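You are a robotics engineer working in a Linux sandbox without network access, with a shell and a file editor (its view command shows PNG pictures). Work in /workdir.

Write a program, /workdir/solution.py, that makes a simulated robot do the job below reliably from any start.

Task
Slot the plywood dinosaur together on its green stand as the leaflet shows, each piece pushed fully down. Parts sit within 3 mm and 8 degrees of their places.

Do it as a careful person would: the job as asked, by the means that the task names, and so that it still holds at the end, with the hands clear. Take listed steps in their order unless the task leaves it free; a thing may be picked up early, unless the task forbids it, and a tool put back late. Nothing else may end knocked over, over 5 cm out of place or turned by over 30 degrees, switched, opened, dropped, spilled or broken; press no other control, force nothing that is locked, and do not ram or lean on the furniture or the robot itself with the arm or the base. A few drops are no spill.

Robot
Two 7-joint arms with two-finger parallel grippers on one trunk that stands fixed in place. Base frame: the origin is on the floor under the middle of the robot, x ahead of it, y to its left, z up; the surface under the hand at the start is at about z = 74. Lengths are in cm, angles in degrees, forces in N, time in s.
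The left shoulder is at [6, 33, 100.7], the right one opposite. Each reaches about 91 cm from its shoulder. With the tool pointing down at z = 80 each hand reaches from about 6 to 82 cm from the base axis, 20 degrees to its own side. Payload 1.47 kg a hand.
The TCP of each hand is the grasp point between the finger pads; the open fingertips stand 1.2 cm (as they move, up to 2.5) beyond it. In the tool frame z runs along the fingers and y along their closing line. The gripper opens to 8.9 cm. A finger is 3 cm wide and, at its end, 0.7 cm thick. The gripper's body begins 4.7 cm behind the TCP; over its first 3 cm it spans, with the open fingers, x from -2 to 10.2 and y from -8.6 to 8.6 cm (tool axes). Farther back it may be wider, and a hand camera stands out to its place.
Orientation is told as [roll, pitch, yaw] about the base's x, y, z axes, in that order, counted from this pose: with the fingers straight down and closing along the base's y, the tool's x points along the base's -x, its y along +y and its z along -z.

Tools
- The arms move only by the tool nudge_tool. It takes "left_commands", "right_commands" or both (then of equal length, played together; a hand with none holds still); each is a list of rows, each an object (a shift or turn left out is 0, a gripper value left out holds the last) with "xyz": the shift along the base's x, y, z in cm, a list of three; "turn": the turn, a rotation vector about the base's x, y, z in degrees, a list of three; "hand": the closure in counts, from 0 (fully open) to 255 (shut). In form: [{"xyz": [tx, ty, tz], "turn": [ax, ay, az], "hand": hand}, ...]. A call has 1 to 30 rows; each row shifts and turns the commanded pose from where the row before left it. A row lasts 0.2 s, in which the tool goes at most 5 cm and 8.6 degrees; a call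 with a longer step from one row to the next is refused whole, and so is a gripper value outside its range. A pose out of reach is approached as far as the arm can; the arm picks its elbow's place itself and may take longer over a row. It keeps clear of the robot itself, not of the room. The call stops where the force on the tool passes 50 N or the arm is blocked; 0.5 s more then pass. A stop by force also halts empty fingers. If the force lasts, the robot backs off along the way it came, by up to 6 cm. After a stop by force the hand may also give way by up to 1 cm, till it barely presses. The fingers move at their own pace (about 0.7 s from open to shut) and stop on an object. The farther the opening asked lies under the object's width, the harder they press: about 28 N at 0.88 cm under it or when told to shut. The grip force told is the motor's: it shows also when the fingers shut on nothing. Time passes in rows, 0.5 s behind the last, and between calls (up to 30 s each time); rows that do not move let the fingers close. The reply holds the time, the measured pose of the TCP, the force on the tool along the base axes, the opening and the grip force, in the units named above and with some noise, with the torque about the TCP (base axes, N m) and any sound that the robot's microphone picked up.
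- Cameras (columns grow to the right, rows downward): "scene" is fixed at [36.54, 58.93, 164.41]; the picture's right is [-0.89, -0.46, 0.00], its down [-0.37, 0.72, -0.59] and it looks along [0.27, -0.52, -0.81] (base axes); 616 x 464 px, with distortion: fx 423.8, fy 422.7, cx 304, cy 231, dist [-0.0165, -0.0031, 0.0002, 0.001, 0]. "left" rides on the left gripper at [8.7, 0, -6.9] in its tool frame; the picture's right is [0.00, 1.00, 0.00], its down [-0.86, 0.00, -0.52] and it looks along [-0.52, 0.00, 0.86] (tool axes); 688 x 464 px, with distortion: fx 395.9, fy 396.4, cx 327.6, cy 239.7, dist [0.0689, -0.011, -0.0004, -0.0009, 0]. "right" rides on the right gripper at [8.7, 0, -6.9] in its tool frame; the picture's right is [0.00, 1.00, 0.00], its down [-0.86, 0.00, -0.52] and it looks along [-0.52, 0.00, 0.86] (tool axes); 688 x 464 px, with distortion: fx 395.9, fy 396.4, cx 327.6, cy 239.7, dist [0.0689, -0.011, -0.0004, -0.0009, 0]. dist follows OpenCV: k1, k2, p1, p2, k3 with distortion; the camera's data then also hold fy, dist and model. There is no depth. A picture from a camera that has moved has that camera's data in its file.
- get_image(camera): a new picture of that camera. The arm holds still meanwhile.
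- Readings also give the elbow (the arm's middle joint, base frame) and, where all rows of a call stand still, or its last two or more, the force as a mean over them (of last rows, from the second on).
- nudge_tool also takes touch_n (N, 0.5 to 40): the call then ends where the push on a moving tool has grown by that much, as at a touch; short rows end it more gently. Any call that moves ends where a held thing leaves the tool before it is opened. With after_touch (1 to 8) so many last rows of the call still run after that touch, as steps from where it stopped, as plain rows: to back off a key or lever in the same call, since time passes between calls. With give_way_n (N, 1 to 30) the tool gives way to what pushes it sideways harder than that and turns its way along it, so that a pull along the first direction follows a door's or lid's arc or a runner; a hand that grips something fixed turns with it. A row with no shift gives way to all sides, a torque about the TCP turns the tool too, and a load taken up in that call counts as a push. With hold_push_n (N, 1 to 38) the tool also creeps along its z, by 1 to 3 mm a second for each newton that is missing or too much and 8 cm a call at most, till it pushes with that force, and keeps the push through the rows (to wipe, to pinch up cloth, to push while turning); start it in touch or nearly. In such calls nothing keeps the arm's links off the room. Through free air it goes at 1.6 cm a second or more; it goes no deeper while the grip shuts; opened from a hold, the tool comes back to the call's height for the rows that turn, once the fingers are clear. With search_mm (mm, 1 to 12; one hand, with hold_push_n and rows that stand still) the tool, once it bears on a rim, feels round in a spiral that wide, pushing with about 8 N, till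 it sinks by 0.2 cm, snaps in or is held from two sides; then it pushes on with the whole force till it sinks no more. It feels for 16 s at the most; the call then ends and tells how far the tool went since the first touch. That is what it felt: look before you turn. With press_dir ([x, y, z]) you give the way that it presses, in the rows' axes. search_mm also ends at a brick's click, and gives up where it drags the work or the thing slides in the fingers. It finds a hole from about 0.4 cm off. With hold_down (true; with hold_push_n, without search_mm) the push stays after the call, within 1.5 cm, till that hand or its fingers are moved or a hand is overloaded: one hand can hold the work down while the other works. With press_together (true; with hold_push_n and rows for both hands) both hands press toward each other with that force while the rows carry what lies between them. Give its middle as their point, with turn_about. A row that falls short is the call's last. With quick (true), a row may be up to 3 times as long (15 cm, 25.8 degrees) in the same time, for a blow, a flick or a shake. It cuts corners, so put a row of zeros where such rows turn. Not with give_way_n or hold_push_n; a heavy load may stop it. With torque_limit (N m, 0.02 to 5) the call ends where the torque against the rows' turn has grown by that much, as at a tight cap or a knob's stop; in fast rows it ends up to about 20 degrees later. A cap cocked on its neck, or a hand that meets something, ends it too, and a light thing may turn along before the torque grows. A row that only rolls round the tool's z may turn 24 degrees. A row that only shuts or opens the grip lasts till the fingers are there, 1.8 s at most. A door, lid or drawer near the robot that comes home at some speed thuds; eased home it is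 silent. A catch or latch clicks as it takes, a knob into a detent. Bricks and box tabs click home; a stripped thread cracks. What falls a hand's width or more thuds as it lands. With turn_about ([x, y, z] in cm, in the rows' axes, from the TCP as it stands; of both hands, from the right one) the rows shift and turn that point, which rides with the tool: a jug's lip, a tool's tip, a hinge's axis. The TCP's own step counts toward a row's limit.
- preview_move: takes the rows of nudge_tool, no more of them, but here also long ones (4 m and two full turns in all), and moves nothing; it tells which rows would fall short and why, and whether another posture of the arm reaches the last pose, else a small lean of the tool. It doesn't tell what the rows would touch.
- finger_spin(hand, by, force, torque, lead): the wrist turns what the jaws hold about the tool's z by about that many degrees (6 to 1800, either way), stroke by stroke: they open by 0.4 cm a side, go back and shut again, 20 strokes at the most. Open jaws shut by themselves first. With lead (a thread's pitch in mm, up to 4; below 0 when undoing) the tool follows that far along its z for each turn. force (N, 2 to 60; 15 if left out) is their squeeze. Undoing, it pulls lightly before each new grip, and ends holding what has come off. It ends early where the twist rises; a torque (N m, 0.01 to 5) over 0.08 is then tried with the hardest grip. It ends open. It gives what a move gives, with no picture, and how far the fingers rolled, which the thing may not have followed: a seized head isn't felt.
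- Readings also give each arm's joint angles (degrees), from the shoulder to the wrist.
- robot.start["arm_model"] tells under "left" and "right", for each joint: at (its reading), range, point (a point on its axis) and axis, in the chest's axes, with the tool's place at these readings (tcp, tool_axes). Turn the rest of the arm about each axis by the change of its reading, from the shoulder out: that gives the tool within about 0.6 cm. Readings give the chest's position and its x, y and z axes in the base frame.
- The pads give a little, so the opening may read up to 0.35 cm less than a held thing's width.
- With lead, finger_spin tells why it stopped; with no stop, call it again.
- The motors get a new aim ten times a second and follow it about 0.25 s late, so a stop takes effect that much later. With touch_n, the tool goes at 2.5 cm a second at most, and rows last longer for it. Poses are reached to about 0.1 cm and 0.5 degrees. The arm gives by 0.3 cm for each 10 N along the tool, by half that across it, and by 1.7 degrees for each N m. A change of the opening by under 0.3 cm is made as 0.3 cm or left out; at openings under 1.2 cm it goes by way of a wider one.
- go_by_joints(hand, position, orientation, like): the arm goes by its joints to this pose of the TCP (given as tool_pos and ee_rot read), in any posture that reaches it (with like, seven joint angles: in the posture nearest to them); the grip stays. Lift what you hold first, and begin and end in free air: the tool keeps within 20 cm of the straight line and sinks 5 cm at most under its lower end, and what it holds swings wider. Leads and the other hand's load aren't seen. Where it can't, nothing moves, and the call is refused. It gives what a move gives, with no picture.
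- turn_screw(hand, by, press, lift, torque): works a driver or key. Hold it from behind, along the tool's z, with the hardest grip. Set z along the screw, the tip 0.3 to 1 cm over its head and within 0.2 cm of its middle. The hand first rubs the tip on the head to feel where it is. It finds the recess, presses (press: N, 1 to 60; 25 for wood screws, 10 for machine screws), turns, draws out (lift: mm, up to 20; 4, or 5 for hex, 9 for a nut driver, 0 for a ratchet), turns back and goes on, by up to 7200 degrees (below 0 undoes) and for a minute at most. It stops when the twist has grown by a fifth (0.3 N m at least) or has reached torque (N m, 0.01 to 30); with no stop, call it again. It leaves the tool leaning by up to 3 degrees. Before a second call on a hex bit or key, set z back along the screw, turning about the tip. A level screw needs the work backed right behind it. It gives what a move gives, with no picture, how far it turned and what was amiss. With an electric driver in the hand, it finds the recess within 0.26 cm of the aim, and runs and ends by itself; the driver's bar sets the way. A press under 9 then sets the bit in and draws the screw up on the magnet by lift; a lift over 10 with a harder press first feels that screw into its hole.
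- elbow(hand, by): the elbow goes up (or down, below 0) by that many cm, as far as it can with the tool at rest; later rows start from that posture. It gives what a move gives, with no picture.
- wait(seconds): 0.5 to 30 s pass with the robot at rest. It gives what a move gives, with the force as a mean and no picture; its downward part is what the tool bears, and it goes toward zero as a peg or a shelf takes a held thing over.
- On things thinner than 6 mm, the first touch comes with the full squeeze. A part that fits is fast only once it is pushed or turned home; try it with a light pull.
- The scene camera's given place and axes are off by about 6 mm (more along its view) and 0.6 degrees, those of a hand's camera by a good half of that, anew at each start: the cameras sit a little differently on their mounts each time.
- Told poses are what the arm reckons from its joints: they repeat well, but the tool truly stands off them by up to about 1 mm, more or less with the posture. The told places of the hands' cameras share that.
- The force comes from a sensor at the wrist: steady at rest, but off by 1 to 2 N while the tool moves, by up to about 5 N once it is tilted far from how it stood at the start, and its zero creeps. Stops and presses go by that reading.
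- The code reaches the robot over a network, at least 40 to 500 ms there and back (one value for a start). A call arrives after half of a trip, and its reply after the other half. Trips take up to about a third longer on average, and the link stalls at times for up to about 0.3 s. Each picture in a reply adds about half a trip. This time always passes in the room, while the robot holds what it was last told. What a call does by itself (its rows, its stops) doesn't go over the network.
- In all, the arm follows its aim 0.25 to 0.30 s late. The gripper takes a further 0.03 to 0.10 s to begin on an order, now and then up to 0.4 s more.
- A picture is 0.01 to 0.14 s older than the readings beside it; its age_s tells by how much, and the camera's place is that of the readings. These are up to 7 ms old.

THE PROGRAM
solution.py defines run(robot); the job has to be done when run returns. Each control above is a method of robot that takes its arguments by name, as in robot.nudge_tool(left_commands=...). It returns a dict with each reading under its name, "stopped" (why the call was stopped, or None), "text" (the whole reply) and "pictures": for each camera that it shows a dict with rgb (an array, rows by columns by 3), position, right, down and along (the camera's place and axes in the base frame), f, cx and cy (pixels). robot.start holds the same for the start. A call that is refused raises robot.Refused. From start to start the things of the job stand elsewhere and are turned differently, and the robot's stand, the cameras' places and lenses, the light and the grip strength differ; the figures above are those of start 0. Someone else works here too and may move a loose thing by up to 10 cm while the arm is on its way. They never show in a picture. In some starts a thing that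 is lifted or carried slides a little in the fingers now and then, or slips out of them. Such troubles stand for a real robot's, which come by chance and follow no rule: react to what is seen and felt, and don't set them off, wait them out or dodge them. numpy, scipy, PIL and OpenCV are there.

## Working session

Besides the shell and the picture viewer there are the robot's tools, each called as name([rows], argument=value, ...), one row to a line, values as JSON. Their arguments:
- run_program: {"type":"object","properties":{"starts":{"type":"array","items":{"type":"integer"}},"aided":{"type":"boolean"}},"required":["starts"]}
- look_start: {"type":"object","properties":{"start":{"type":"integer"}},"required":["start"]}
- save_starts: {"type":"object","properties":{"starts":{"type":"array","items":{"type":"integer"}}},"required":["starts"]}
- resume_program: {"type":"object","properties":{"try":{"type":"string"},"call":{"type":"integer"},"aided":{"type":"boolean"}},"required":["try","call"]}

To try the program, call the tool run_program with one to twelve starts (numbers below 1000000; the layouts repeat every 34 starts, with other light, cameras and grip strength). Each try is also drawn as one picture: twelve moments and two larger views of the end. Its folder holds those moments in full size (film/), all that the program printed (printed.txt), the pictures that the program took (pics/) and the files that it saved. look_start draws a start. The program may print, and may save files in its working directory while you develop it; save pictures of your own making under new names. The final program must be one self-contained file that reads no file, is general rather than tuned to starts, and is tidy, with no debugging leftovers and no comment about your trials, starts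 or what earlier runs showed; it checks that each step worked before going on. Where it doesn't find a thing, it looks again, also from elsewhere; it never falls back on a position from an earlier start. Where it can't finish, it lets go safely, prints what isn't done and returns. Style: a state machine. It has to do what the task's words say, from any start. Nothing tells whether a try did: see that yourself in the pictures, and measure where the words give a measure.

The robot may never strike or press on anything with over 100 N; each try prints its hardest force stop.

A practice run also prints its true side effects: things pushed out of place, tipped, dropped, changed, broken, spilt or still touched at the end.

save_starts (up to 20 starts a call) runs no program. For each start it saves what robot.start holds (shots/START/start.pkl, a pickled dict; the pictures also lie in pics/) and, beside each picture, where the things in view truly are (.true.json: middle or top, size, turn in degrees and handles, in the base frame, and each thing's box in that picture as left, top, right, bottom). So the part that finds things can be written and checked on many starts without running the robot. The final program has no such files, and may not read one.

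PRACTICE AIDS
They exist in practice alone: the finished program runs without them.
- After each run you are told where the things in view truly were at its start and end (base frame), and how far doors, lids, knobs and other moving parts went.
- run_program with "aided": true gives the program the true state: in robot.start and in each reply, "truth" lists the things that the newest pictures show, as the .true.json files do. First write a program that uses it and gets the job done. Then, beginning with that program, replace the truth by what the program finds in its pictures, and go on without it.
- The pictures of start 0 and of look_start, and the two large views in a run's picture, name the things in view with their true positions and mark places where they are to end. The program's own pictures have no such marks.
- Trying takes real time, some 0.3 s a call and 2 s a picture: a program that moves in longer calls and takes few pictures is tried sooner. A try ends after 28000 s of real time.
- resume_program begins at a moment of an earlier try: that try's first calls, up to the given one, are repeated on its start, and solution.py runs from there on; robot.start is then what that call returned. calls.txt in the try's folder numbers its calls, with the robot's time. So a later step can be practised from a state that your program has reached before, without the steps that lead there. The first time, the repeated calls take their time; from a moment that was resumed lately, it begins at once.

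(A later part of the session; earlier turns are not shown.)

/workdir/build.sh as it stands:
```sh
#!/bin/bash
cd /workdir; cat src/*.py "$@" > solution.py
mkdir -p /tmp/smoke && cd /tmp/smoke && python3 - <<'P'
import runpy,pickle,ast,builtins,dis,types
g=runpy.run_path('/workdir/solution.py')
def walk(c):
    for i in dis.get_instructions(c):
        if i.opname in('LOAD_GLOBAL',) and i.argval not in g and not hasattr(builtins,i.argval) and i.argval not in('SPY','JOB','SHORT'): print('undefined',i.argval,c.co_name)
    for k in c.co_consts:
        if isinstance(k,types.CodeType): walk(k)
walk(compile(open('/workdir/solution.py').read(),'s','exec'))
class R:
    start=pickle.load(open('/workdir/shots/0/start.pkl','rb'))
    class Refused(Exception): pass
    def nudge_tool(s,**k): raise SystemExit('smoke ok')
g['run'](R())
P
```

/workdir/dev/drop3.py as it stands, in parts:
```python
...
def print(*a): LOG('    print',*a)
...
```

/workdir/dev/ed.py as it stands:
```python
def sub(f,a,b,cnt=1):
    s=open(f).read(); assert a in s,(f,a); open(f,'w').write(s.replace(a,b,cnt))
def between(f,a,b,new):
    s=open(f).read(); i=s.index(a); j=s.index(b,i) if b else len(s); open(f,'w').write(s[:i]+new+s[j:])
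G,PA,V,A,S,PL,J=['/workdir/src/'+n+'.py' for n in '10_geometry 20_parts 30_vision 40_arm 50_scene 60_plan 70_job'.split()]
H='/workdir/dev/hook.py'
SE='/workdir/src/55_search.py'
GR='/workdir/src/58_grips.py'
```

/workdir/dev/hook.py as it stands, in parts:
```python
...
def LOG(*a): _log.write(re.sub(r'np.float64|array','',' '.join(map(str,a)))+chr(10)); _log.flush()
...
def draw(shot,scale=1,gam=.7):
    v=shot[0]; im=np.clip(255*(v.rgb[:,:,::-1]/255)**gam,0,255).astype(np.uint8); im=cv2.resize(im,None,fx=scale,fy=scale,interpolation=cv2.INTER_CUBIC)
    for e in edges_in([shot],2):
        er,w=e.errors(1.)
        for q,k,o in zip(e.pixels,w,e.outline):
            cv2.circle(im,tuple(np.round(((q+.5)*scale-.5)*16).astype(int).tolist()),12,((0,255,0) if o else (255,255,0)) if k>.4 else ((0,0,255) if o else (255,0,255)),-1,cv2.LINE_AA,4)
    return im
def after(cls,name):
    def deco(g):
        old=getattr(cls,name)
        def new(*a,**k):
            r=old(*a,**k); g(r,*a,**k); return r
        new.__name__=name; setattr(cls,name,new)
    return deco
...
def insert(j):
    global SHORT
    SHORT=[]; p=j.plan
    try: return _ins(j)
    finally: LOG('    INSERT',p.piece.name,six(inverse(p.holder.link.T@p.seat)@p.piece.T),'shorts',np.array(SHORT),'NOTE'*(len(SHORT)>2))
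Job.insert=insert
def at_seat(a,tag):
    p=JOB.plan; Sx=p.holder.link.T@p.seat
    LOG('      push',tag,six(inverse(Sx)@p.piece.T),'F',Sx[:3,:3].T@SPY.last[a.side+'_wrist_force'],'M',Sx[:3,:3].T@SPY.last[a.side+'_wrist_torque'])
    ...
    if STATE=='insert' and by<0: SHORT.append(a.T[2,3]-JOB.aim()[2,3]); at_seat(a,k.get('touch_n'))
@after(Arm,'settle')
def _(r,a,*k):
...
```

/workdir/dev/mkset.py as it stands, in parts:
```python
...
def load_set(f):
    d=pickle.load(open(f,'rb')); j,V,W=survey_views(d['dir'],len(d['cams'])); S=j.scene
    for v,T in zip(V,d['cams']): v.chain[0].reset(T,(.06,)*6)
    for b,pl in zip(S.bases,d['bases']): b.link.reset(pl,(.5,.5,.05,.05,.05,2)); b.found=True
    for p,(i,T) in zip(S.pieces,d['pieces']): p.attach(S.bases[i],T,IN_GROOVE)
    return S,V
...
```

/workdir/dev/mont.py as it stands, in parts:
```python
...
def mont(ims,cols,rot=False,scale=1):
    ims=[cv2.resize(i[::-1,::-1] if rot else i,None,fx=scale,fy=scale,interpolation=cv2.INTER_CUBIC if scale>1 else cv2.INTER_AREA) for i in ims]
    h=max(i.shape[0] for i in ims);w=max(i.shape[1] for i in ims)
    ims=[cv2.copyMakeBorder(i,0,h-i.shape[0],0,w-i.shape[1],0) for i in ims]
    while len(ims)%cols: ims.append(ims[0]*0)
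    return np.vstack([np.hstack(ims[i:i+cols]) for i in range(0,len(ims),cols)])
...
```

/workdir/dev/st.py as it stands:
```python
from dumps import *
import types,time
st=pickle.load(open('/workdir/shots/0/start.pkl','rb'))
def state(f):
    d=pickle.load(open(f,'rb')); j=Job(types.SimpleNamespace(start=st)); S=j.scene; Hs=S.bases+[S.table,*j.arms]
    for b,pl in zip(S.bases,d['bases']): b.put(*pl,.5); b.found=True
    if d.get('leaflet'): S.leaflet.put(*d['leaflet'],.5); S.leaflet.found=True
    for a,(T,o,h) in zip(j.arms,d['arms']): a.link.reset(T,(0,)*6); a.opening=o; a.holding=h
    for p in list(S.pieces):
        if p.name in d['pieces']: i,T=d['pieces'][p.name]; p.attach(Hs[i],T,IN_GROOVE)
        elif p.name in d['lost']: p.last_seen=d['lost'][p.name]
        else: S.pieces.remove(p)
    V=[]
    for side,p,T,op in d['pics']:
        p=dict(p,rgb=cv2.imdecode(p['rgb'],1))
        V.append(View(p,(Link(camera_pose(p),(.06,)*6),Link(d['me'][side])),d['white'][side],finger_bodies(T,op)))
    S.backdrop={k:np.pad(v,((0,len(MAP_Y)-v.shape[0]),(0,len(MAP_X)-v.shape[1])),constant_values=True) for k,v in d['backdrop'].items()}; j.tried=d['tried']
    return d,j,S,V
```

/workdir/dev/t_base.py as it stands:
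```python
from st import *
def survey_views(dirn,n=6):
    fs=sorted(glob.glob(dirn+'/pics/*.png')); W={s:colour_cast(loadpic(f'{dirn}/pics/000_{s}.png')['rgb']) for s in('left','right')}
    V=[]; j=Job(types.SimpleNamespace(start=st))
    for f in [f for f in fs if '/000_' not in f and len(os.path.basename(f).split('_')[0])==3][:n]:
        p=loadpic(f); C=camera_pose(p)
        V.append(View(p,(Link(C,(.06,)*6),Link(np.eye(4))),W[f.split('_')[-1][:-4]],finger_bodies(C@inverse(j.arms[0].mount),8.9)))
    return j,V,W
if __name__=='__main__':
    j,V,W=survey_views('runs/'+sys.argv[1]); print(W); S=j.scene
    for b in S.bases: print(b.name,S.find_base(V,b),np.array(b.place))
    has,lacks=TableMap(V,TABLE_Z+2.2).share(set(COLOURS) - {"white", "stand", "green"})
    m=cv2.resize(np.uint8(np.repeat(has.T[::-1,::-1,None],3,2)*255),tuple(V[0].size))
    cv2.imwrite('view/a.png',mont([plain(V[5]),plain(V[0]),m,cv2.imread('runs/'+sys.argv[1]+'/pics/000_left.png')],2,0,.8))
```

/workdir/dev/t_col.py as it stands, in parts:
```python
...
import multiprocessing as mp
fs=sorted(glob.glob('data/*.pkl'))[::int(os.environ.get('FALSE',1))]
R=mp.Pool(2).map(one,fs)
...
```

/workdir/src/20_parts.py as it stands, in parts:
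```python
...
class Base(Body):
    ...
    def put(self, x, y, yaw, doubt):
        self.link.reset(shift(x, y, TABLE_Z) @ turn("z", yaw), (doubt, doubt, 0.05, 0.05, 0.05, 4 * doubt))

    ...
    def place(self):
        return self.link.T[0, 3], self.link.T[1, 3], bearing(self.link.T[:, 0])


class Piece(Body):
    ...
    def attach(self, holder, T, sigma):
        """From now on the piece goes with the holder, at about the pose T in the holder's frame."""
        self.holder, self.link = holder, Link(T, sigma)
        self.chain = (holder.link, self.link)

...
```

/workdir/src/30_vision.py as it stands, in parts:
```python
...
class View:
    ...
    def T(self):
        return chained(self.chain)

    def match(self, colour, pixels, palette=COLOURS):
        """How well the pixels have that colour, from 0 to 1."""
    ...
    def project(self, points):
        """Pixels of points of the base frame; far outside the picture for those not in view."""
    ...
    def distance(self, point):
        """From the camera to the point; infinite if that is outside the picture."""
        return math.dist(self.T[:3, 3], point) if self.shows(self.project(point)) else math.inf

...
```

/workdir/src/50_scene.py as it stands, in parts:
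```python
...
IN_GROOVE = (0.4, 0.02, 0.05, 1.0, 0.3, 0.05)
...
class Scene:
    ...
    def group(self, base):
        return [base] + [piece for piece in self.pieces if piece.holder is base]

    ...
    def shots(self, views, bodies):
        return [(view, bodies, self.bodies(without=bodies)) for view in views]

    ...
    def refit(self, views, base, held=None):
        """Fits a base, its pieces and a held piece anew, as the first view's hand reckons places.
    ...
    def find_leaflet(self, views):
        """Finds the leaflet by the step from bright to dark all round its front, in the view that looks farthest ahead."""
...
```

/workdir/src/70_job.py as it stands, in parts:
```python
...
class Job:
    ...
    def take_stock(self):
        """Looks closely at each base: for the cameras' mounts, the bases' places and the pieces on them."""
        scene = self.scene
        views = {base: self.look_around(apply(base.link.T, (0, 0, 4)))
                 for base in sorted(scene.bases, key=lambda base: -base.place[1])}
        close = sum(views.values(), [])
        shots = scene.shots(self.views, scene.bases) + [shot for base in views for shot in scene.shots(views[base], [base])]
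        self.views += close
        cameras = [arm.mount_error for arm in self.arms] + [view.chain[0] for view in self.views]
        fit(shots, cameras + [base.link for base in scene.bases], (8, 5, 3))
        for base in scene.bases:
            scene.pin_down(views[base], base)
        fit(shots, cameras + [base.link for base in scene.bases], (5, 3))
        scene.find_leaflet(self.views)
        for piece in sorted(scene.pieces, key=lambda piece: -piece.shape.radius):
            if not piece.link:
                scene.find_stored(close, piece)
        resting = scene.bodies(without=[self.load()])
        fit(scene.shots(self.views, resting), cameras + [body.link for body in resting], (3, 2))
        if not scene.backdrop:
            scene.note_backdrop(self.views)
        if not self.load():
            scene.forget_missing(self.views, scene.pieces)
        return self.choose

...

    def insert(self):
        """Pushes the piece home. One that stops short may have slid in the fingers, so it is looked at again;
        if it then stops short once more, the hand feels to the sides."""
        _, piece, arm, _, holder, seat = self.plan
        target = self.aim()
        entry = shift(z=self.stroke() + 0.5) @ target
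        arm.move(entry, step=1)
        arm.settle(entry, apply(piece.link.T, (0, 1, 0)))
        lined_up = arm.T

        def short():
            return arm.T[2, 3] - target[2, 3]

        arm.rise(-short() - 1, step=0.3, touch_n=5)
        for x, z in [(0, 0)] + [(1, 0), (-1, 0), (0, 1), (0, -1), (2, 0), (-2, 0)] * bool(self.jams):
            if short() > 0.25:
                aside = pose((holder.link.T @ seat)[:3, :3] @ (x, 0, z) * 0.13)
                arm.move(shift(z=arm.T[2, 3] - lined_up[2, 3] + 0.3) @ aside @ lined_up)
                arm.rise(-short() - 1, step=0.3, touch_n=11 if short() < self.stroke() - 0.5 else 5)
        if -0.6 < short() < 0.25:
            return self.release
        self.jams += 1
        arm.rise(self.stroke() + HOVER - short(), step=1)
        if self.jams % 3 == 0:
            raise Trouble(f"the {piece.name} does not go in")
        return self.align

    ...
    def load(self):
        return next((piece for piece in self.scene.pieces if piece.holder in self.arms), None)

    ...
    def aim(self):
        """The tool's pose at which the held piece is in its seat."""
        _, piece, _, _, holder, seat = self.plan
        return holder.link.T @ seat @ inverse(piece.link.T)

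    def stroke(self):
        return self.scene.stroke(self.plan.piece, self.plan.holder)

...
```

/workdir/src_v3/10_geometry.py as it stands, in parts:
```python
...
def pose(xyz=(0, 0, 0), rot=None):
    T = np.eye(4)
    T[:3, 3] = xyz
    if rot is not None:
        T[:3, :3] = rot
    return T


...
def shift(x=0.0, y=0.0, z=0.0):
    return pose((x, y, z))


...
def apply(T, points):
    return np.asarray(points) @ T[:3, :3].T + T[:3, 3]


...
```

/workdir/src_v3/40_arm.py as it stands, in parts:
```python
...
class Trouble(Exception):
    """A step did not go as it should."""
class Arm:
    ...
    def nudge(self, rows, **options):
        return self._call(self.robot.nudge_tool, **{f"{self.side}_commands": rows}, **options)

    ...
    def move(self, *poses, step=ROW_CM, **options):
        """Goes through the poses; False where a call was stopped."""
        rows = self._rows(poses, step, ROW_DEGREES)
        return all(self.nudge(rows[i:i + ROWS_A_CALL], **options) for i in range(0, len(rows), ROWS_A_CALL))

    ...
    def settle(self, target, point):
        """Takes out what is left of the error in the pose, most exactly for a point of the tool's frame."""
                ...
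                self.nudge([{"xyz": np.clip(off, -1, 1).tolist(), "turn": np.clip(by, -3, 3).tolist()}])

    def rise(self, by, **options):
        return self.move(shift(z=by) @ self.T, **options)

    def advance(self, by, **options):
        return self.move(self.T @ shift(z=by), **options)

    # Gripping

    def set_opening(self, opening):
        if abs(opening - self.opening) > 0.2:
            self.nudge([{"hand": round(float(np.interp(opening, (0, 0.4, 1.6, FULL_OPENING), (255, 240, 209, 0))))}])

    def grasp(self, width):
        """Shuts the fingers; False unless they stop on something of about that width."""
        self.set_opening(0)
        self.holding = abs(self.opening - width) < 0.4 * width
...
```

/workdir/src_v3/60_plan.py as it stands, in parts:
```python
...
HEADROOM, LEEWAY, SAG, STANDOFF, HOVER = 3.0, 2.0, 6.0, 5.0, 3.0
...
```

run_program(starts=[395], aided=true)

```text
start 395: the program ran to its end; ended at 173 s after 101 calls; force stops 0; side effects: none; picture: runs/027_start395/film.png
truly, at the start (base frame, cm): dinosaur stand middle [70.6, 16.2, 75.3], turned -87.0 degrees; dinosaur backbone middle [50.3, 19.4, 78.8], turned -84.0 degrees; front legs piece middle [67.9, 47.9, 82.1], turned -94.0 degrees; hind legs piece middle [62.6, -14.5, 82.2], turned -92.0 degrees; dinosaur rib middle [67.4, 40.9, 79.6], turned -94.0 degrees; dinosaur rib middle [68.1, 51.4, 80.3], turned -94.0 degrees; dinosaur rib middle [62.4, -21.5, 80.7], turned -92.0 degrees; dinosaur rib middle [62.9, -7.5, 80.5], turned -92.0 degrees; dinosaur rib middle [67.6, 44.4, 80.0], turned -94.0 degrees; dinosaur rib middle [62.2, -25.0, 79.1], turned -92.0 degrees; dinosaur rib middle [68.6, 58.4, 78.6], turned -94.0 degrees; dinosaur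 rib middle [62.8, -11.0, 78.1], turned -92.0 degrees; neck frill middle [62.5, -18.0, 79.0], turned -92.0 degrees; horns piece middle [68.3, 54.9, 78.8], turned -94.0 degrees; grooved batten middle [50.4, 19.3, 75.1], turned -84.0 degrees; slotted parts block middle [62.6, -16.3, 75.1], turned -92.0 degrees
truly, at the end (base frame, cm): dinosaur stand middle [70.6, 16.2, 75.3], turned -87.0 degrees; dinosaur backbone middle [50.3, 19.4, 78.8], turned -84.0 degrees; front legs piece middle [70.3, 22.8, 82.1], turned -87.0 degrees; hind legs piece middle [71.0, 8.8, 82.2], turned -87.0 degrees; dinosaur rib middle [67.4, 40.9, 79.6], turned -94.0 degrees; dinosaur rib middle [68.1, 51.4, 80.3], turned -94.0 degrees; dinosaur rib middle [62.9, -7.5, 80.5], turned -92.0 degrees; dinosaur rib middle [67.6, 44.4, 80.0], turned -94.0 degrees; dinosaur rib middle [62.8, -11.0, 78.1], turned -92.0 degrees; neck frill middle [62.5, -18.0, 79.0], turned -92.0 degrees; slotted parts block middle [62.6, -16.3, 75.1], turned -92.0 degrees; grooved batten middle [50.4, 19.3, 75.1], turned -84.0 degrees; dinosaur leaflet middle [94.0, 25.8, 87.3], turned -79.0 degrees
```

```bash
cd /workdir && grep "push\|INSERT\|PLAN\|touch" runs/027_start395/log.txt | cut -c1-190
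```

```text
  PLAN front legs left stand cost 0.0 w0.6 at [ 0.1 11.7] dir [ 0.2 -1.   0. ]
      push entry [-0.02  2.34 -0.04 -0.03 -0.28 -0.04] F [ 0.51 -0.1  -0.28] M [-0.03  0.01 -0.11]
      push 5 [-0.07  0.11 -0.   -0.03 -0.28  0.06] F [0.8  0.5  0.04] M [ 0.03  0.05 -0.11]
    INSERT front legs [-0.07  0.11 -0.   -0.03 -0.28  0.06] shorts [0.11] 
  PLAN hind legs left stand cost 1.5 w0.6 at [-0.2 11.8] dir [-0.3 -0.9 -0. ]
      push entry [ 0.02  2.29 -0.05 -0.13  0.04  0.05] F [-0.59  0.2  -0.33] M [-0.05  0.02  0.12]
      push 5 [-0.02  0.06 -0.01 -0.22  0.07  0.05] F [-0.83  0.7   0.66] M [ 0.02 -0.03  0.09]
    INSERT hind legs [-0.02  0.06 -0.01 -0.22  0.07  0.05] shorts [0.06] 
```

```bash
cd /workdir && cat > dev/ins2.py <<'E'
_rng=np.random.default_rng(1)
def _ins(self):
    _, piece, arm, _, holder, seat = self.plan
    a=_rng.uniform(0,6.283); off=np.array([math.cos(a),0,math.sin(a)])*_rng.uniform(.15,.32)*(self.jams==0)
    LOG('      push OFF',piece.name,off)
    target = pose((holder.link.T@seat)[:3,:3]@off)@self.aim()
    entry = shift(z=self.stroke() + 0.5) @ target
    arm.move(entry, step=1)
    arm.settle(entry, apply(piece.link.T, (0, 1, 0)))
    def short(): return arm.T[2, 3] - target[2, 3]
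    arm.rise(-short() - 1, step=0.3, touch_n=5)
    if short()>.25:
        t=SPY.t
        arm.nudge([{}]*3,hold_push_n=11,search_mm=4,press_dir=[0,0,-1]); at_seat(arm,'search %.1f s'%(SPY.t-t)); SHORT.append(short())
    if short()>.25: arm.rise(-short() - 1, step=0.3, touch_n=11)
    if -0.6 < short() < 0.25:
        return self.release
    self.jams += 1
    arm.rise(self.stroke() + HOVER - short(), step=1)
    if self.jams % 3 == 0:
        raise Trouble(f"the {piece.name} does not go in")
    return self.align
E
./build.sh dev/hook.py dev/ins2.py
```

```text
smoke ok
```

run_program(starts=[400], aided=true)

```text
start 400: the program ran to its end; ended at 885 s after 514 calls; force stops 0; side effects: none; picture: runs/028_start400/film.png
truly, at the start (base frame, cm): dinosaur stand middle [62.0, 20.5, 75.3], turned -99.0 degrees; dinosaur backbone middle [47.0, 19.9, 78.8], turned -90.0 degrees; front legs piece middle [61.5, 53.7, 82.1], turned -110.0 degrees; hind legs piece middle [65.8, -9.7, 82.2], turned -72.0 degrees; dinosaur rib middle [59.1, 47.1, 79.6], turned -110.0 degrees; dinosaur rib middle [62.7, 56.9, 80.3], turned -110.0 degrees; dinosaur rib middle [67.9, -16.4, 80.7], turned -72.0 degrees; dinosaur rib middle [63.6, -3.1, 80.5], turned -72.0 degrees; dinosaur rib middle [60.3, 50.4, 80.0], turned -110.0 degrees; dinosaur rib middle [69.0, -19.7, 79.1], turned -72.0 degrees; dinosaur rib middle [65.1, 63.5, 78.6], turned -110.0 degrees; dinosaur rib middle [64.7, -6.4, 78.1], turned -72.0 degrees; neck frill middle [66.8, -13.1, 79.0], turned -72.0 degrees; horns piece middle [63.9, 60.2, 78.8], turned -110.0 degrees; slotted parts block middle [62.1, 55.3, 75.1], turned -110.0 degrees
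truly, at the end (base frame, cm): dinosaur stand middle [62.0, 20.5, 75.3], turned -99.0 degrees; dinosaur backbone middle [62.0, 20.7, 87.2], turned -99.0 degrees; front legs piece middle [63.0, 27.0, 82.1], turned -99.0 degrees; hind legs piece middle [60.8, 13.2, 82.2], turned -99.0 degrees; dinosaur rib middle [63.4, 29.8, 86.9], turned -99.0 degrees; dinosaur rib middle [62.5, 24.3, 87.7], turned -99.0 degrees; dinosaur rib middle [62.1, 21.5, 87.8], turned 81.0 degrees; dinosaur rib middle [61.7, 18.8, 87.8], turned -99.0 degrees; dinosaur rib middle [61.2, 16.0, 88.1], turned -99.0 degrees; dinosaur rib middle [60.4, 10.5, 87.1], turned -99.0 degrees; dinosaur rib middle [59.9, 7.7, 86.1], turned -99.0 degrees; dinosaur rib middle [59.5, 4.9, 85.2], turned -99.0 degrees; neck frill middle [63.8, 32.6, 88.6], turned -98.0 degrees; horns piece middle [64.3, 35.4, 88.0], turned -99.0 degrees; slotted parts block middle [62.1, 55.3, 75.1], turned -110.0 degrees
All pieces are mounted.
```

```bash
cd /workdir && grep "push\|INSERT\|#\|TROUBLE\|!!!\|NOTE" runs/028_start400/log.txt | grep -v "entry\|preview\|refused" | sed 's/ M \[.*//; s/  */ /g' | cut -c1-260
```

```text
 push OFF front legs [-0.31 0. -0.02]
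 push 5 [-0.3 1.81 -0.1 0.14 0.14 -0.11] F [ 0.14 -0.1 0.28]
 # 67 nudge_tool the left tool went since the first touch: [-0.23, 0.05, -1.76] | stopped in row 3 (left hand): it sank and bears again, or is held from two sides; the commanded pose is now the measured one
 push search 5.2 s [-0.21 0.02 0.01 -0.26 0.11 -0.41] F [0.34 0.1 0.25]
 INSERT front legs [-0.21 0.02 0.01 -0.26 0.11 -0.41] shorts [1.81 0.02] 
 push OFF hind legs [0.19 0. 0.24]
 push 5 [ 0.19 1.87 0.22 0.21 -0.09 0.07] F [-0.31 0.7 -0.05]
 # 103 nudge_tool the right tool went since the first touch: [-0.25, 0.04, -1.83] | stopped in row 3 (right hand): it sank and bears again, or is held from two sides; the commanded pose is now the measured one
 push search 7.2 s [ 0.13 0.01 -0.06 1.23 -0. 0.67] F [ 0.55 -2.4 -3.02]
 INSERT hind legs [ 0.13 0.01 -0.06 1.23 -0. 0.67] shorts [1.86 0. ] 
 push OFF backbone [-0.08 0. 0.21]
 push 5 [-0.13 1.76 0.19 -0.15 0.29 -0.17] F [-0.08 -0. -0.49]
 # 136 nudge_tool the left tool went since the first touch: [0.11, -0.14, -1.79] | stopped in row 3 (left hand): it sank and bears again, or is held from two sides; the commanded pose is now the measured one
 push search 16.4 s [ 0.05 -0.05 0.04 -0.44 -0.06 0.13] F [-0.3 1.3 0.05]
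 INSERT backbone [ 0.05 -0.05 0.04 -0.44 -0.06 0.13] shorts [ 1.76 -0.05] 
 push OFF orange rib [ 0.1 0. -0.19]
 push 5 [-0.05 2.44 -0.25 0.08 -0.05 -0.24] F [0.11 0.7 0.08]
 # 163 nudge_tool the left tool went since the first touch: [-0.29, 0.04, -0.87] | stopped in row 3 (left hand): it sank and bears again, or is held from two sides; the commanded pose is now the measured one
 push search 5.6 s [ 0.25 1.57 -0.17 -0.12 0.07 -0.24] F [0.08 0.8 0.49]
 push 11 [ 0.21 1.56 -0.12 -0.12 0.07 -0.24] F [-0.04 0.3 0.41]
 INSERT orange rib [ 0.27 7.15 -0.16 -0.12 0.07 -0.24] shorts [2.44 1.57 1.56] NOTE
 push OFF orange rib [-0. 0. -0.]
 push 5 [-0.06 -0.01 0.05 -0.09 0.01 -0.23] F [-0.08 0.6 0.11]
 INSERT orange rib [-0.06 -0.01 0.05 -0.09 0.01 -0.23] shorts [-0.01] 
 push OFF red rib [ 0.01 0. -0.24]
 push 5 [-0.07 2.27 -0.26 0.2 0.04 -0.19] F [-0.04 2. 0.41]
 # 204 nudge_tool the left tool went since the first touch: [-0.16, 0.24, -0.09]
 push search 18.9 s [-0.07 -0.18 0.02 0.3 -0.28 -1.09] F [-2.4 8.4 1.48]
 INSERT red rib [-0.07 -0.18 0.02 0.3 -0.28 -1.09] shorts [ 2.27 -0.19] 
 push OFF teal rib [-0.14 0. 0.25]
 push 5 [-0.17 3.84 0.27 -0.02 0.11 -0.03] F [ 0.1 -0.6 -0.02]
 # 233 nudge_tool the left tool went since the first touch: [0.11, -0.27, -2.23] | stopped in row 3 (left hand): it sank and bears again, or is held from two sides; the commanded pose is now the measured one
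 push search 4.3 s [-0.24 1.56 -0.04 0.18 -0.03 0.37] F [-0.62 0.6 -0.11]
 push 11 [-0.28 1.56 -0.06 0.18 -0.03 0.37] F [-0.11 0.6 -0.08]
 INSERT teal rib [-0.27 7.19 0.08 0.18 -0.03 0.37] shorts [3.84 1.57 1.57] NOTE
 push OFF teal rib [-0. 0. 0.]
 push 5 [ 0.02 0.03 -0.05 -0.02 0.11 0.28] F [-0.21 0.1 -0.07]
 INSERT teal rib [ 0.02 0.03 -0.05 -0.02 0.11 0.28] shorts [0.03] 
 push OFF green rib [0.15 0. 0.16]
 push 5 [ 0.07 1.33 0.17 -0.05 0.15 -0.18] F [-0.52 -0.7 -0.12]
 # 269 nudge_tool the left tool went since the first touch: [-0.27, 0.13, -0.05]
 push search 18.1 s [ 0.14 -0.02 0.06 0.15 0.8 1.32] F [ 2.42 7.6 -0.07]
 INSERT green rib [ 0.14 -0.02 0.06 0.15 0.8 1.32] shorts [ 1.33 -0.04] 
 push OFF yellow rib [0.06 0. 0.19]
 push 5 [ 0.07 1.45 0.28 -0.18 -0.33 -0.05] F [0.6 1.1 0.4]
 # 297 nudge_tool the right tool went since the first touch: [0.17, 0.38, 0.08]
 !!! MOVED 297 grooved batten [47.0, 19.7, 75.1] -90.0 -> [47.0, 19.4, 75.1] -88.0
 push search 18.3 s [ 0.39 0.11 0.38 -0.08 2.59 0.05] F [ 0.6 6.3 -0.5]
 INSERT yellow rib [ 0.39 0.11 0.38 -0.08 2.59 0.05] shorts [1.45 0.11] 
 push OFF yellow rib [ 0. 0. -0.2]
 push 5 [-0.04 -0.02 -0.22 0.2 -0.15 -0.43] F [-0.44 0.5 -0.24]
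 INSERT yellow rib [-0.04 -0.02 -0.22 0.2 -0.15 -0.43] shorts [-0.03] 
 push OFF pink rib [-0.32 0. 0.03]
 push 5 [-0.28 -0.03 0.01 0.28 -0.19 0.05] F [ 1.06 1.5 -0.36]
 INSERT pink rib [-0.28 -0.03 0.01 0.28 -0.19 0.05] shorts [-0.03] 
 push OFF purple rib [ 0.27 0. -0.07]
 push 5 [ 0.23 1.56 -0.05 0.08 -0.3 0.28] F [-0.02 1.7 -0.1 ]
 # 387 nudge_tool the left tool went since the first touch: [0.21, -0.23, -1.75] | stopped in row 3 (left hand): it sank and bears again, or is held from two sides; the commanded pose is now the measured one
 push search 5.7 s [-0.05 -0.31 -0.19 -0.51 -0.09 -0.12] F [ 0.15 1.8 -0.33]
 INSERT purple rib [-0.05 -0.31 -0.19 -0.51 -0.09 -0.12] shorts [ 1.56 -0.31] 
 push OFF blue rib [-0.19 0. -0.05]
 push 5 [-0.06 0.01 -0.07 0.08 0.15 0.25] F [ 0.81 1.2 -0.02]
 INSERT blue rib [-0.06 0.01 -0.07 0.08 0.15 0.25] shorts [0.01] 
 push OFF horns [0.17 0. 0.27]
 push 5 [ 0.18 3.41 0.45 -0.35 -0.05 -0.37] F [-0.45 1.3 0.37]
 # 448 nudge_tool the left tool went since the first touch: [-0.19, -0.14, -0.73] | stopped in row 3 (left hand): it sank and bears again, or is held from two sides; the commanded pose is now the measured one
 push search 9.4 s [ 0.3 2.55 0.28 -0.25 -0.17 -0.17] F [-0.42 1.2 0.57]
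 push 11 [ 0.23 2.43 0.32 -0.05 -0.31 -0.57] F [0.19 1.8 0.58]
 INSERT horns [ 0.29 7.13 0.29 -0.35 -0.36 -0.27] shorts [3.41 2.55 2.43] NOTE
 push OFF horns [-0. 0. -0.]
 push 5 [-0.03 -0.28 0.11 -0.06 -0.01 0.37] F [-0.13 0.8 -0.18]
 INSERT horns [-0.03 -0.28 0.11 -0.06 -0.01 0.37] shorts [-0.28] 
 push OFF frill [-0.2 0. -0.2]
 push 5 [-0.13 3.85 -0.32 -0.08 0.28 -0. ] F [-0.02 1.2 0.51]
 # 487 nudge_tool the left tool went since the first touch: [0.23, -0.22, -1.8] | stopped in row 3 (left hand): it sank and bears again, or is held from two sides; the commanded pose is now the measured one
 push search 8.5 s [ 0.17 1.87 -0.22 -0.32 0.7 0.6 ] F [-0.28 2. 0.85]
 push 11 [ 0.31 1.85 -0.25 -0.32 0.7 0.6 ] F [-0.11 1.4 0.62]
 INSERT frill [ 0.11 7.25 -0.23 -0.32 0.7 0.5 ] shorts [3.85 1.86 1.84] NOTE
 push OFF frill [-0. 0. -0.]
 push 5 [ 0.09 -0.03 -0.1 -0.06 0.15 -0.19] F [0.01 1.3 0.1 ]
 INSERT frill [ 0.09 -0.03 -0.1 -0.06 0.15 -0.19] shorts [-0.02] 
```

```bash
cd /workdir && export OMP_NUM_THREADS=1 OPENBLAS_NUM_THREADS=1; cat > /tmp/e.py <<'E'
exec(open('/workdir/dev/ed.py').read())
between(J,'''    def insert(self):''','''        if -0.6 < short()''','''    def insert(self):
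        """Pushes the piece home. One that stops short may have slid in the fingers, so it is looked at again;
        if it then stops short once more, the hand feels for the slot."""
        _, piece, arm, _, _, _ = self.plan
        target = self.aim()
        entry = shift(z=self.stroke() + 0.5) @ target
        arm.move(entry, step=1)
        arm.settle(entry, apply(piece.link.T, (0, 1, 0)))

        def short():
            return arm.T[2, 3] - target[2, 3]

        arm.rise(-short() - 1, step=0.3, touch_n=5)
        if 0.25 < short() < self.stroke() - 0.5:
            arm.rise(-short() - 1, step=0.3, touch_n=11)
        for _ in range(2):
            if self.jams and short() > 0.25:
                arm.feel_down()
''')
sub(A,'''    # Gripping
''','''    def feel_down(self):
        return self.nudge([{}] * 3, hold_push_n=11, search_mm=3, press_dir=[0, 0, -1])

    # Gripping
''')
sub(H,"@after(Arm,'settle')","""@after(Arm,'feel_down')
def _(r,a): SHORT.append(a.T[2,3]-JOB.aim()[2,3]); at_seat(a,'spiral')
@after(Arm,'settle')""")
sub(H,"'NOTE'*(len(SHORT)>2)","'NOTE'*bool(len(SHORT)>2 or SHORT and abs(SHORT[-1])>.25)")
E
python3 /tmp/e.py; cat > /tmp/a.py <<'E'
import sys; sys.path.insert(0,'/workdir/dev')
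from t_base import *
j,V,W=survey_views('runs/026_start379'); S=j.scene
S.find_leaflet(V); print(S.leaflet.place)
cv2.imwrite('view/a.png',mont([cv2.imread('runs/026_start379/ov_leaflet.jpg'),draw(S.shots([V[3]],[S.leaflet])[0],1.25)],2,0,.8))
E
python3 /tmp/a.py; grep -h find_leaflet runs/02[3-8]*/log.txt | awk '{print $NF}' | sort -n | tr '\n' ' '
```

```text
(np.float64(95.82870428329508), np.float64(17.058803221947226), 95.86886996679226)
0.16 0.17 0.4 0.43 0.43 0.43 0.44 0.44 0.45 0.46 0.46 0.47 0.48 0.56 0.57 0.62 0.69 0.7 0.72 0.73 0.74 0.74 0.74 0.75 0.75 0.76 0.76 0.76 0.77 0.77 0.77 0.77 0.77 0.78 0.78 0.78 0.78 0.79 0.79 0.79 0.79 0.79 0.79 0.79 0.8 0.8 0.8 0.8 0.8 0.8 0.8 0.81 0.81 0.81 0.81 0.81 0.81 0.81 0.82 0.82 0.82 0.83 0.83 0.83 0.84 0.84 0.84 0.85 0.85 0.85 0.85 0.85 0.85 0.86 0.86 0.86 0.86 0.86 0.86 0.87 0.88 0.88 0.88 0.88 0.89 0.89 0.89 0.89 0.9 0.9 0.9 0.91 0.91 0.91 0.91 
```

View /workdir/view/a.png

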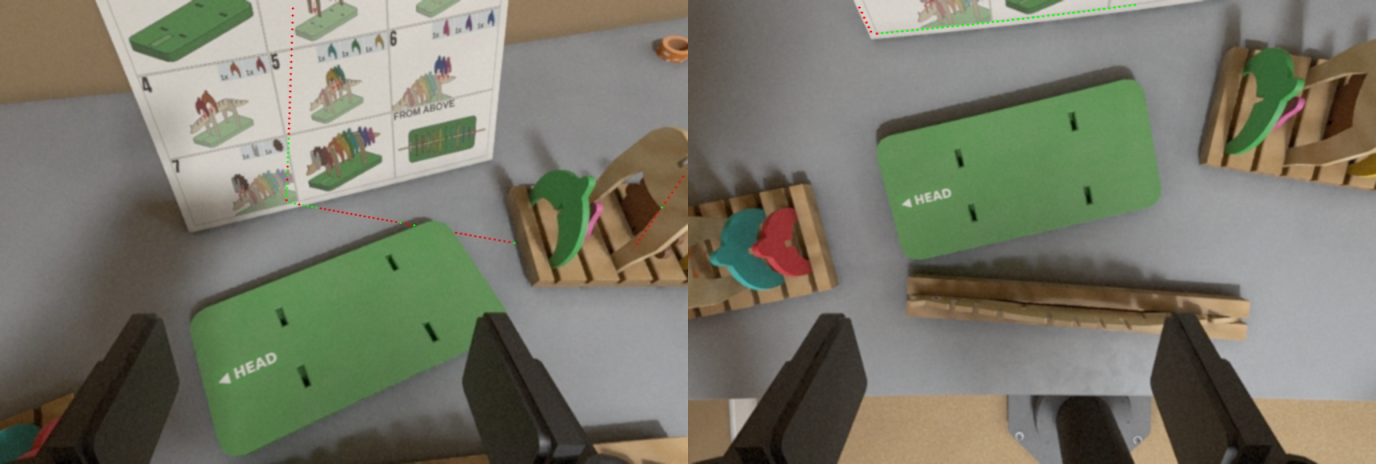

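```bash
cd /workdir && export OMP_NUM_THREADS=1 OPENBLAS_NUM_THREADS=1; cat > /tmp/e.py <<'E'
exec(open('/workdir/dev/ed.py').read())
sub(J,'''        close = sum(views.values(), [])
        shots = scene.shots(self.views, scene.bases) + [shot for base in views for shot in scene.shots(views[base], [base])]
        self.views += close
''','''        wide, close = self.views, sum(views.values(), [])
        shots = scene.shots(wide, scene.bases) + [shot for base in views for shot in scene.shots(views[base], [base])]
        self.views = wide + close
''')
sub(J,'scene.find_leaflet(self.views)','scene.find_leaflet(wide)')
E
python3 /tmp/e.py; cat > /tmp/a.py <<'E'
import sys; sys.path.insert(0,'/workdir/dev')
from t_base import *
import re
for r in sys.argv[1:]:
    j,V,W=survey_views(r); S=j.scene
    S.find_leaflet(V); n=int(r.split('start')[1])
    t=[x for x in json.load(open(glob.glob(f'shots/{n%34}/pics/*scene.true.json')[0])) if 'leaflet' in x['name']]
    live=re.findall('find_leaflet (.*)',open(r+'/log.txt').read())[0]
    e=math.dist(S.leaflet.place[:2],t[0]['centre'][:2]) if t else -1
    if e>2.5 or e<0 or not S.leaflet.found or float(live.split()[-1])<.5: print(r,S.leaflet.found,np.array(S.leaflet.place).round(1),t and (t[0]['centre'],t[0]['yaw']),'live',live)
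E
ls -d runs/02[3-6]* | xargs -n 15 -P 2 python3 /tmp/a.py
```

```text
Traceback (most recent call last):
  File "/tmp/a.py", line 7, in <module>
    t=[x for x in json.load(open(glob.glob(f'shots/{n%34}/pics/*scene.true.json')[0])) if 'leaflet' in x['name']]
                                                                                                       ~^^^^^^^^
TypeError: string indices must be integers, not 'str'
Traceback (most recent call last):
  File "/tmp/a.py", line 7, in <module>
    t=[x for x in json.load(open(glob.glob(f'shots/{n%34}/pics/*scene.true.json')[0])) if 'leaflet' in x['name']]
                                                                                                       ~^^^^^^^^
TypeError: string indices must be integers, not 'str'
```

```bash
cd /workdir && export OMP_NUM_THREADS=1 OPENBLAS_NUM_THREADS=1; python3 -c "
import json,glob; d=json.load(open(glob.glob('shots/1/pics/*scene.true.json')[0])); print(list(d))"; sed -i "s/\[0\])) if 'leaflet'/[0]))['things'] if 'leaflet'/" /tmp/a.py; ls -d runs/02[3-6]* | xargs -n 15 -P 2 python3 /tmp/a.py
```

```text
['time_s', 'things']
runs/023_start344 True [94.6 35.2 73.9] [] live True [94.26 35.45 73.94] 0.77
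runs/023_start349 True [95.4 29.  80.8] [] live True [95.65 28.65 80.92] 0.81
runs/023_start350 True [94.2 27.3 89.4] [] live True [93.89 27.67 89.31] 0.86
runs/023_start352 True [98.8 18.  79.5] [] live True [98.48 17.71 79.26] 0.9
runs/025_start343 True [103.1  30.3  84.4] [] live True [102.84  30.28  84.44] 0.85
runs/025_start351 True [85.2 24.4 92.9] [] live True [84.94 23.95 94.41] 0.43
runs/025_start356 True [92.  26.9 98.4] [] live True [91.88 27.09 96.12] 0.76
runs/025_start359 True [91.5 14.  78.4] [] live True [91.49 14.04 78.26] 0.84
runs/025_start360 True [91.  29.8 82.2] [] live True [89.69 29.86 80.52] 0.83
runs/026_start374 True [88.2 18.8 89. ] [] live True [88.14 18.46 89.03] 0.83
runs/026_start379 True [95.8 17.1 95.9] [] live NOTE no leaflet [87.13  1.11 67.56] 0.16
runs/026_start380 True [90.1  2.9 87. ] [] live True [90.32  3.25 87.03] 0.88
runs/026_start381 True [99.  19.6 97.8] [] live True [98.5  19.57 97.74] 0.9
runs/026_start382 True [86.1 23.  86.8] [] live True [85.4  22.25 85.7 ] 0.8
runs/026_start391 True [81.8 34.4 89.6] [] live True [81.62 34.36 89.62] 0.81
runs/026_start392 True [87.7 15.4 92.9] [] live True [87.42 15.58 93.29] 0.78
runs/026_start395 True [ 94.9  25.8 101.8] [] live True [ 94.35  25.83 101.47] 0.89
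runs/026_start397 True [ 87.   31.8 102.1] [] live True [ 86.33  32.58 100.04] 0.72
runs/026_start399 True [89.9 26.4 91. ] [] live True [89.37 26.1  90.68] 0.89Traceback (most recent call last):
  File "/tmp/a.py", line 8, in <module>
    live=re.findall('find_leaflet (.*)',open(r+'/log.txt').read())[0]
         ~~~~~~~~~~~~~~~~~~~~~~~~~~~~~~~~~~~~~~~~~~~~~~~~~~~~~~~~~^^^
IndexError: list index out of range
```

```bash
cd /workdir && export OMP_NUM_THREADS=1 OPENBLAS_NUM_THREADS=1; cat > dev/stats.py <<'E'
import sys,re,glob,numpy as np
D={}
for f in sum([glob.glob(f'runs/{a}*/log.txt') for a in sys.argv[1:]],[]):
    for l in open(f):
        if l.startswith('['): st=l.split()[-1]
        m=re.match(r"\s+refit \[.*?\] (\w+) ([\d.]+)",l)
        if m: D.setdefault((st,m[1]),[]).append(float(m[2]))
        m=re.match(r"\s+held \[\(([\d.]+)\), \(([\d.]+)",l)
        if m: D.setdefault(('held','own'),[]).append(float(m[1])); D.setdefault(('held','other'),[]).append(float(m[2]))
        m=re.match(r"\s+seen \[(.*?)\]",l)
        if m: D.setdefault((st,'seen'),[]).extend(map(float,m[1].split()))
for k,v in D.items(): print(k,len(v),np.percentile(v,[0,1,5,50]).round(2))
E
python3 dev/stats.py 026 028; grep -c slipped runs/02[3468]*/log.txt | grep -v ":0"; cat > /tmp/a.py <<'E'
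import sys; sys.path.insert(0,'/workdir/dev')
from mkset import *
rng=np.random.default_rng(0); R={}
for f in sorted(glob.glob('data/*.pkl'))[::4]:
    S,V=load_set(f)
    for b in S.bases:
        v=min(V,key=lambda v:v.distance(b.link.T[:3,3])+20*np.abs(v.project(b.link.T[:3,3])/v.size-.5).max()); pl=b.place; keep=[(p,p.link.T) for p in S.group(b)[1:]]
        for i in range(20):
            a=rng.uniform(0,6.28); d=rng.uniform(.5,10)
            b.put(pl[0]+d*math.cos(a),pl[1]+d*math.sin(a),pl[2]+rng.normal()*5*(i%2),.5)
            sc=S.refit([v],b); R.setdefault(b.name,[]).append((sc,math.dist(b.place[:2],pl[:2]),d))
            for p,T in keep: p.attach(b,T,IN_GROOVE)
        b.put(*pl,.5)
for k,r in R.items():
    r=np.array(r); w=r[r[:,1]>.4]; print(k,len(r),'wrong',len(w),'top scores of wrong',np.sort(w[:,0])[::-1][:14].round(2))
E
python3 /tmp/a.py
```

```text
('take_stock', 'seen') 143 [0.74 0.74 0.81 0.92]
('pick', 'block') 136 [0.86 0.87 0.89 0.96]
('carry', 'stand') 143 [0.8  0.81 0.84 0.91]
('align', 'stand') 306 [0.87 0.87 0.88 0.93]
('held', 'own') 167 [0.57 0.72 0.75 0.87]
('held', 'other') 167 [0.79 0.8  0.84 0.93]
('release', 'stand') 143 [0.84 0.85 0.88 0.93]
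('release', 'seen') 156 [0.73 0.82 0.87 0.93]
('pick', 'batten') 20 [0.89 0.89 0.91 0.96]
('carry', 'batten') 9 [0.92 0.92 0.92 0.93]
('align', 'batten') 20 [0.98 0.98 0.98 0.98]
('release', 'batten') 9 [0.96 0.96 0.96 0.98]
('carry', 'block') 4 [0.94 0.94 0.94 0.96]
('align', 'block') 8 [0.94 0.94 0.94 0.95]
('release', 'block') 4 [0.92 0.92 0.92 0.92]
('inspect', 'stand') 11 [0.83 0.83 0.84 0.87]
('inspect', 'seen') 143 [0.48 0.59 0.62 0.85]
runs/023_start349/log.txt:1
runs/023_start352/log.txt:1
stand 160 wrong 125 top scores of wrong [0.71 0.7  0.68 0.66 0.66 0.64 0.64 0.64 0.63 0.63 0.61 0.59 0.58 0.56]
batten 160 wrong 145 top scores of wrong [0.87 0.85 0.84 0.83 0.82 0.79 0.79 0.77 0.73 0.72 0.69 0.6  0.56 0.53]
block 320 wrong 274 top scores of wrong [0.8  0.54 0.53 0.5  0.46 0.44 0.42 0.41 0.38 0.35 0.32 0.3  0.3  0.29]
```

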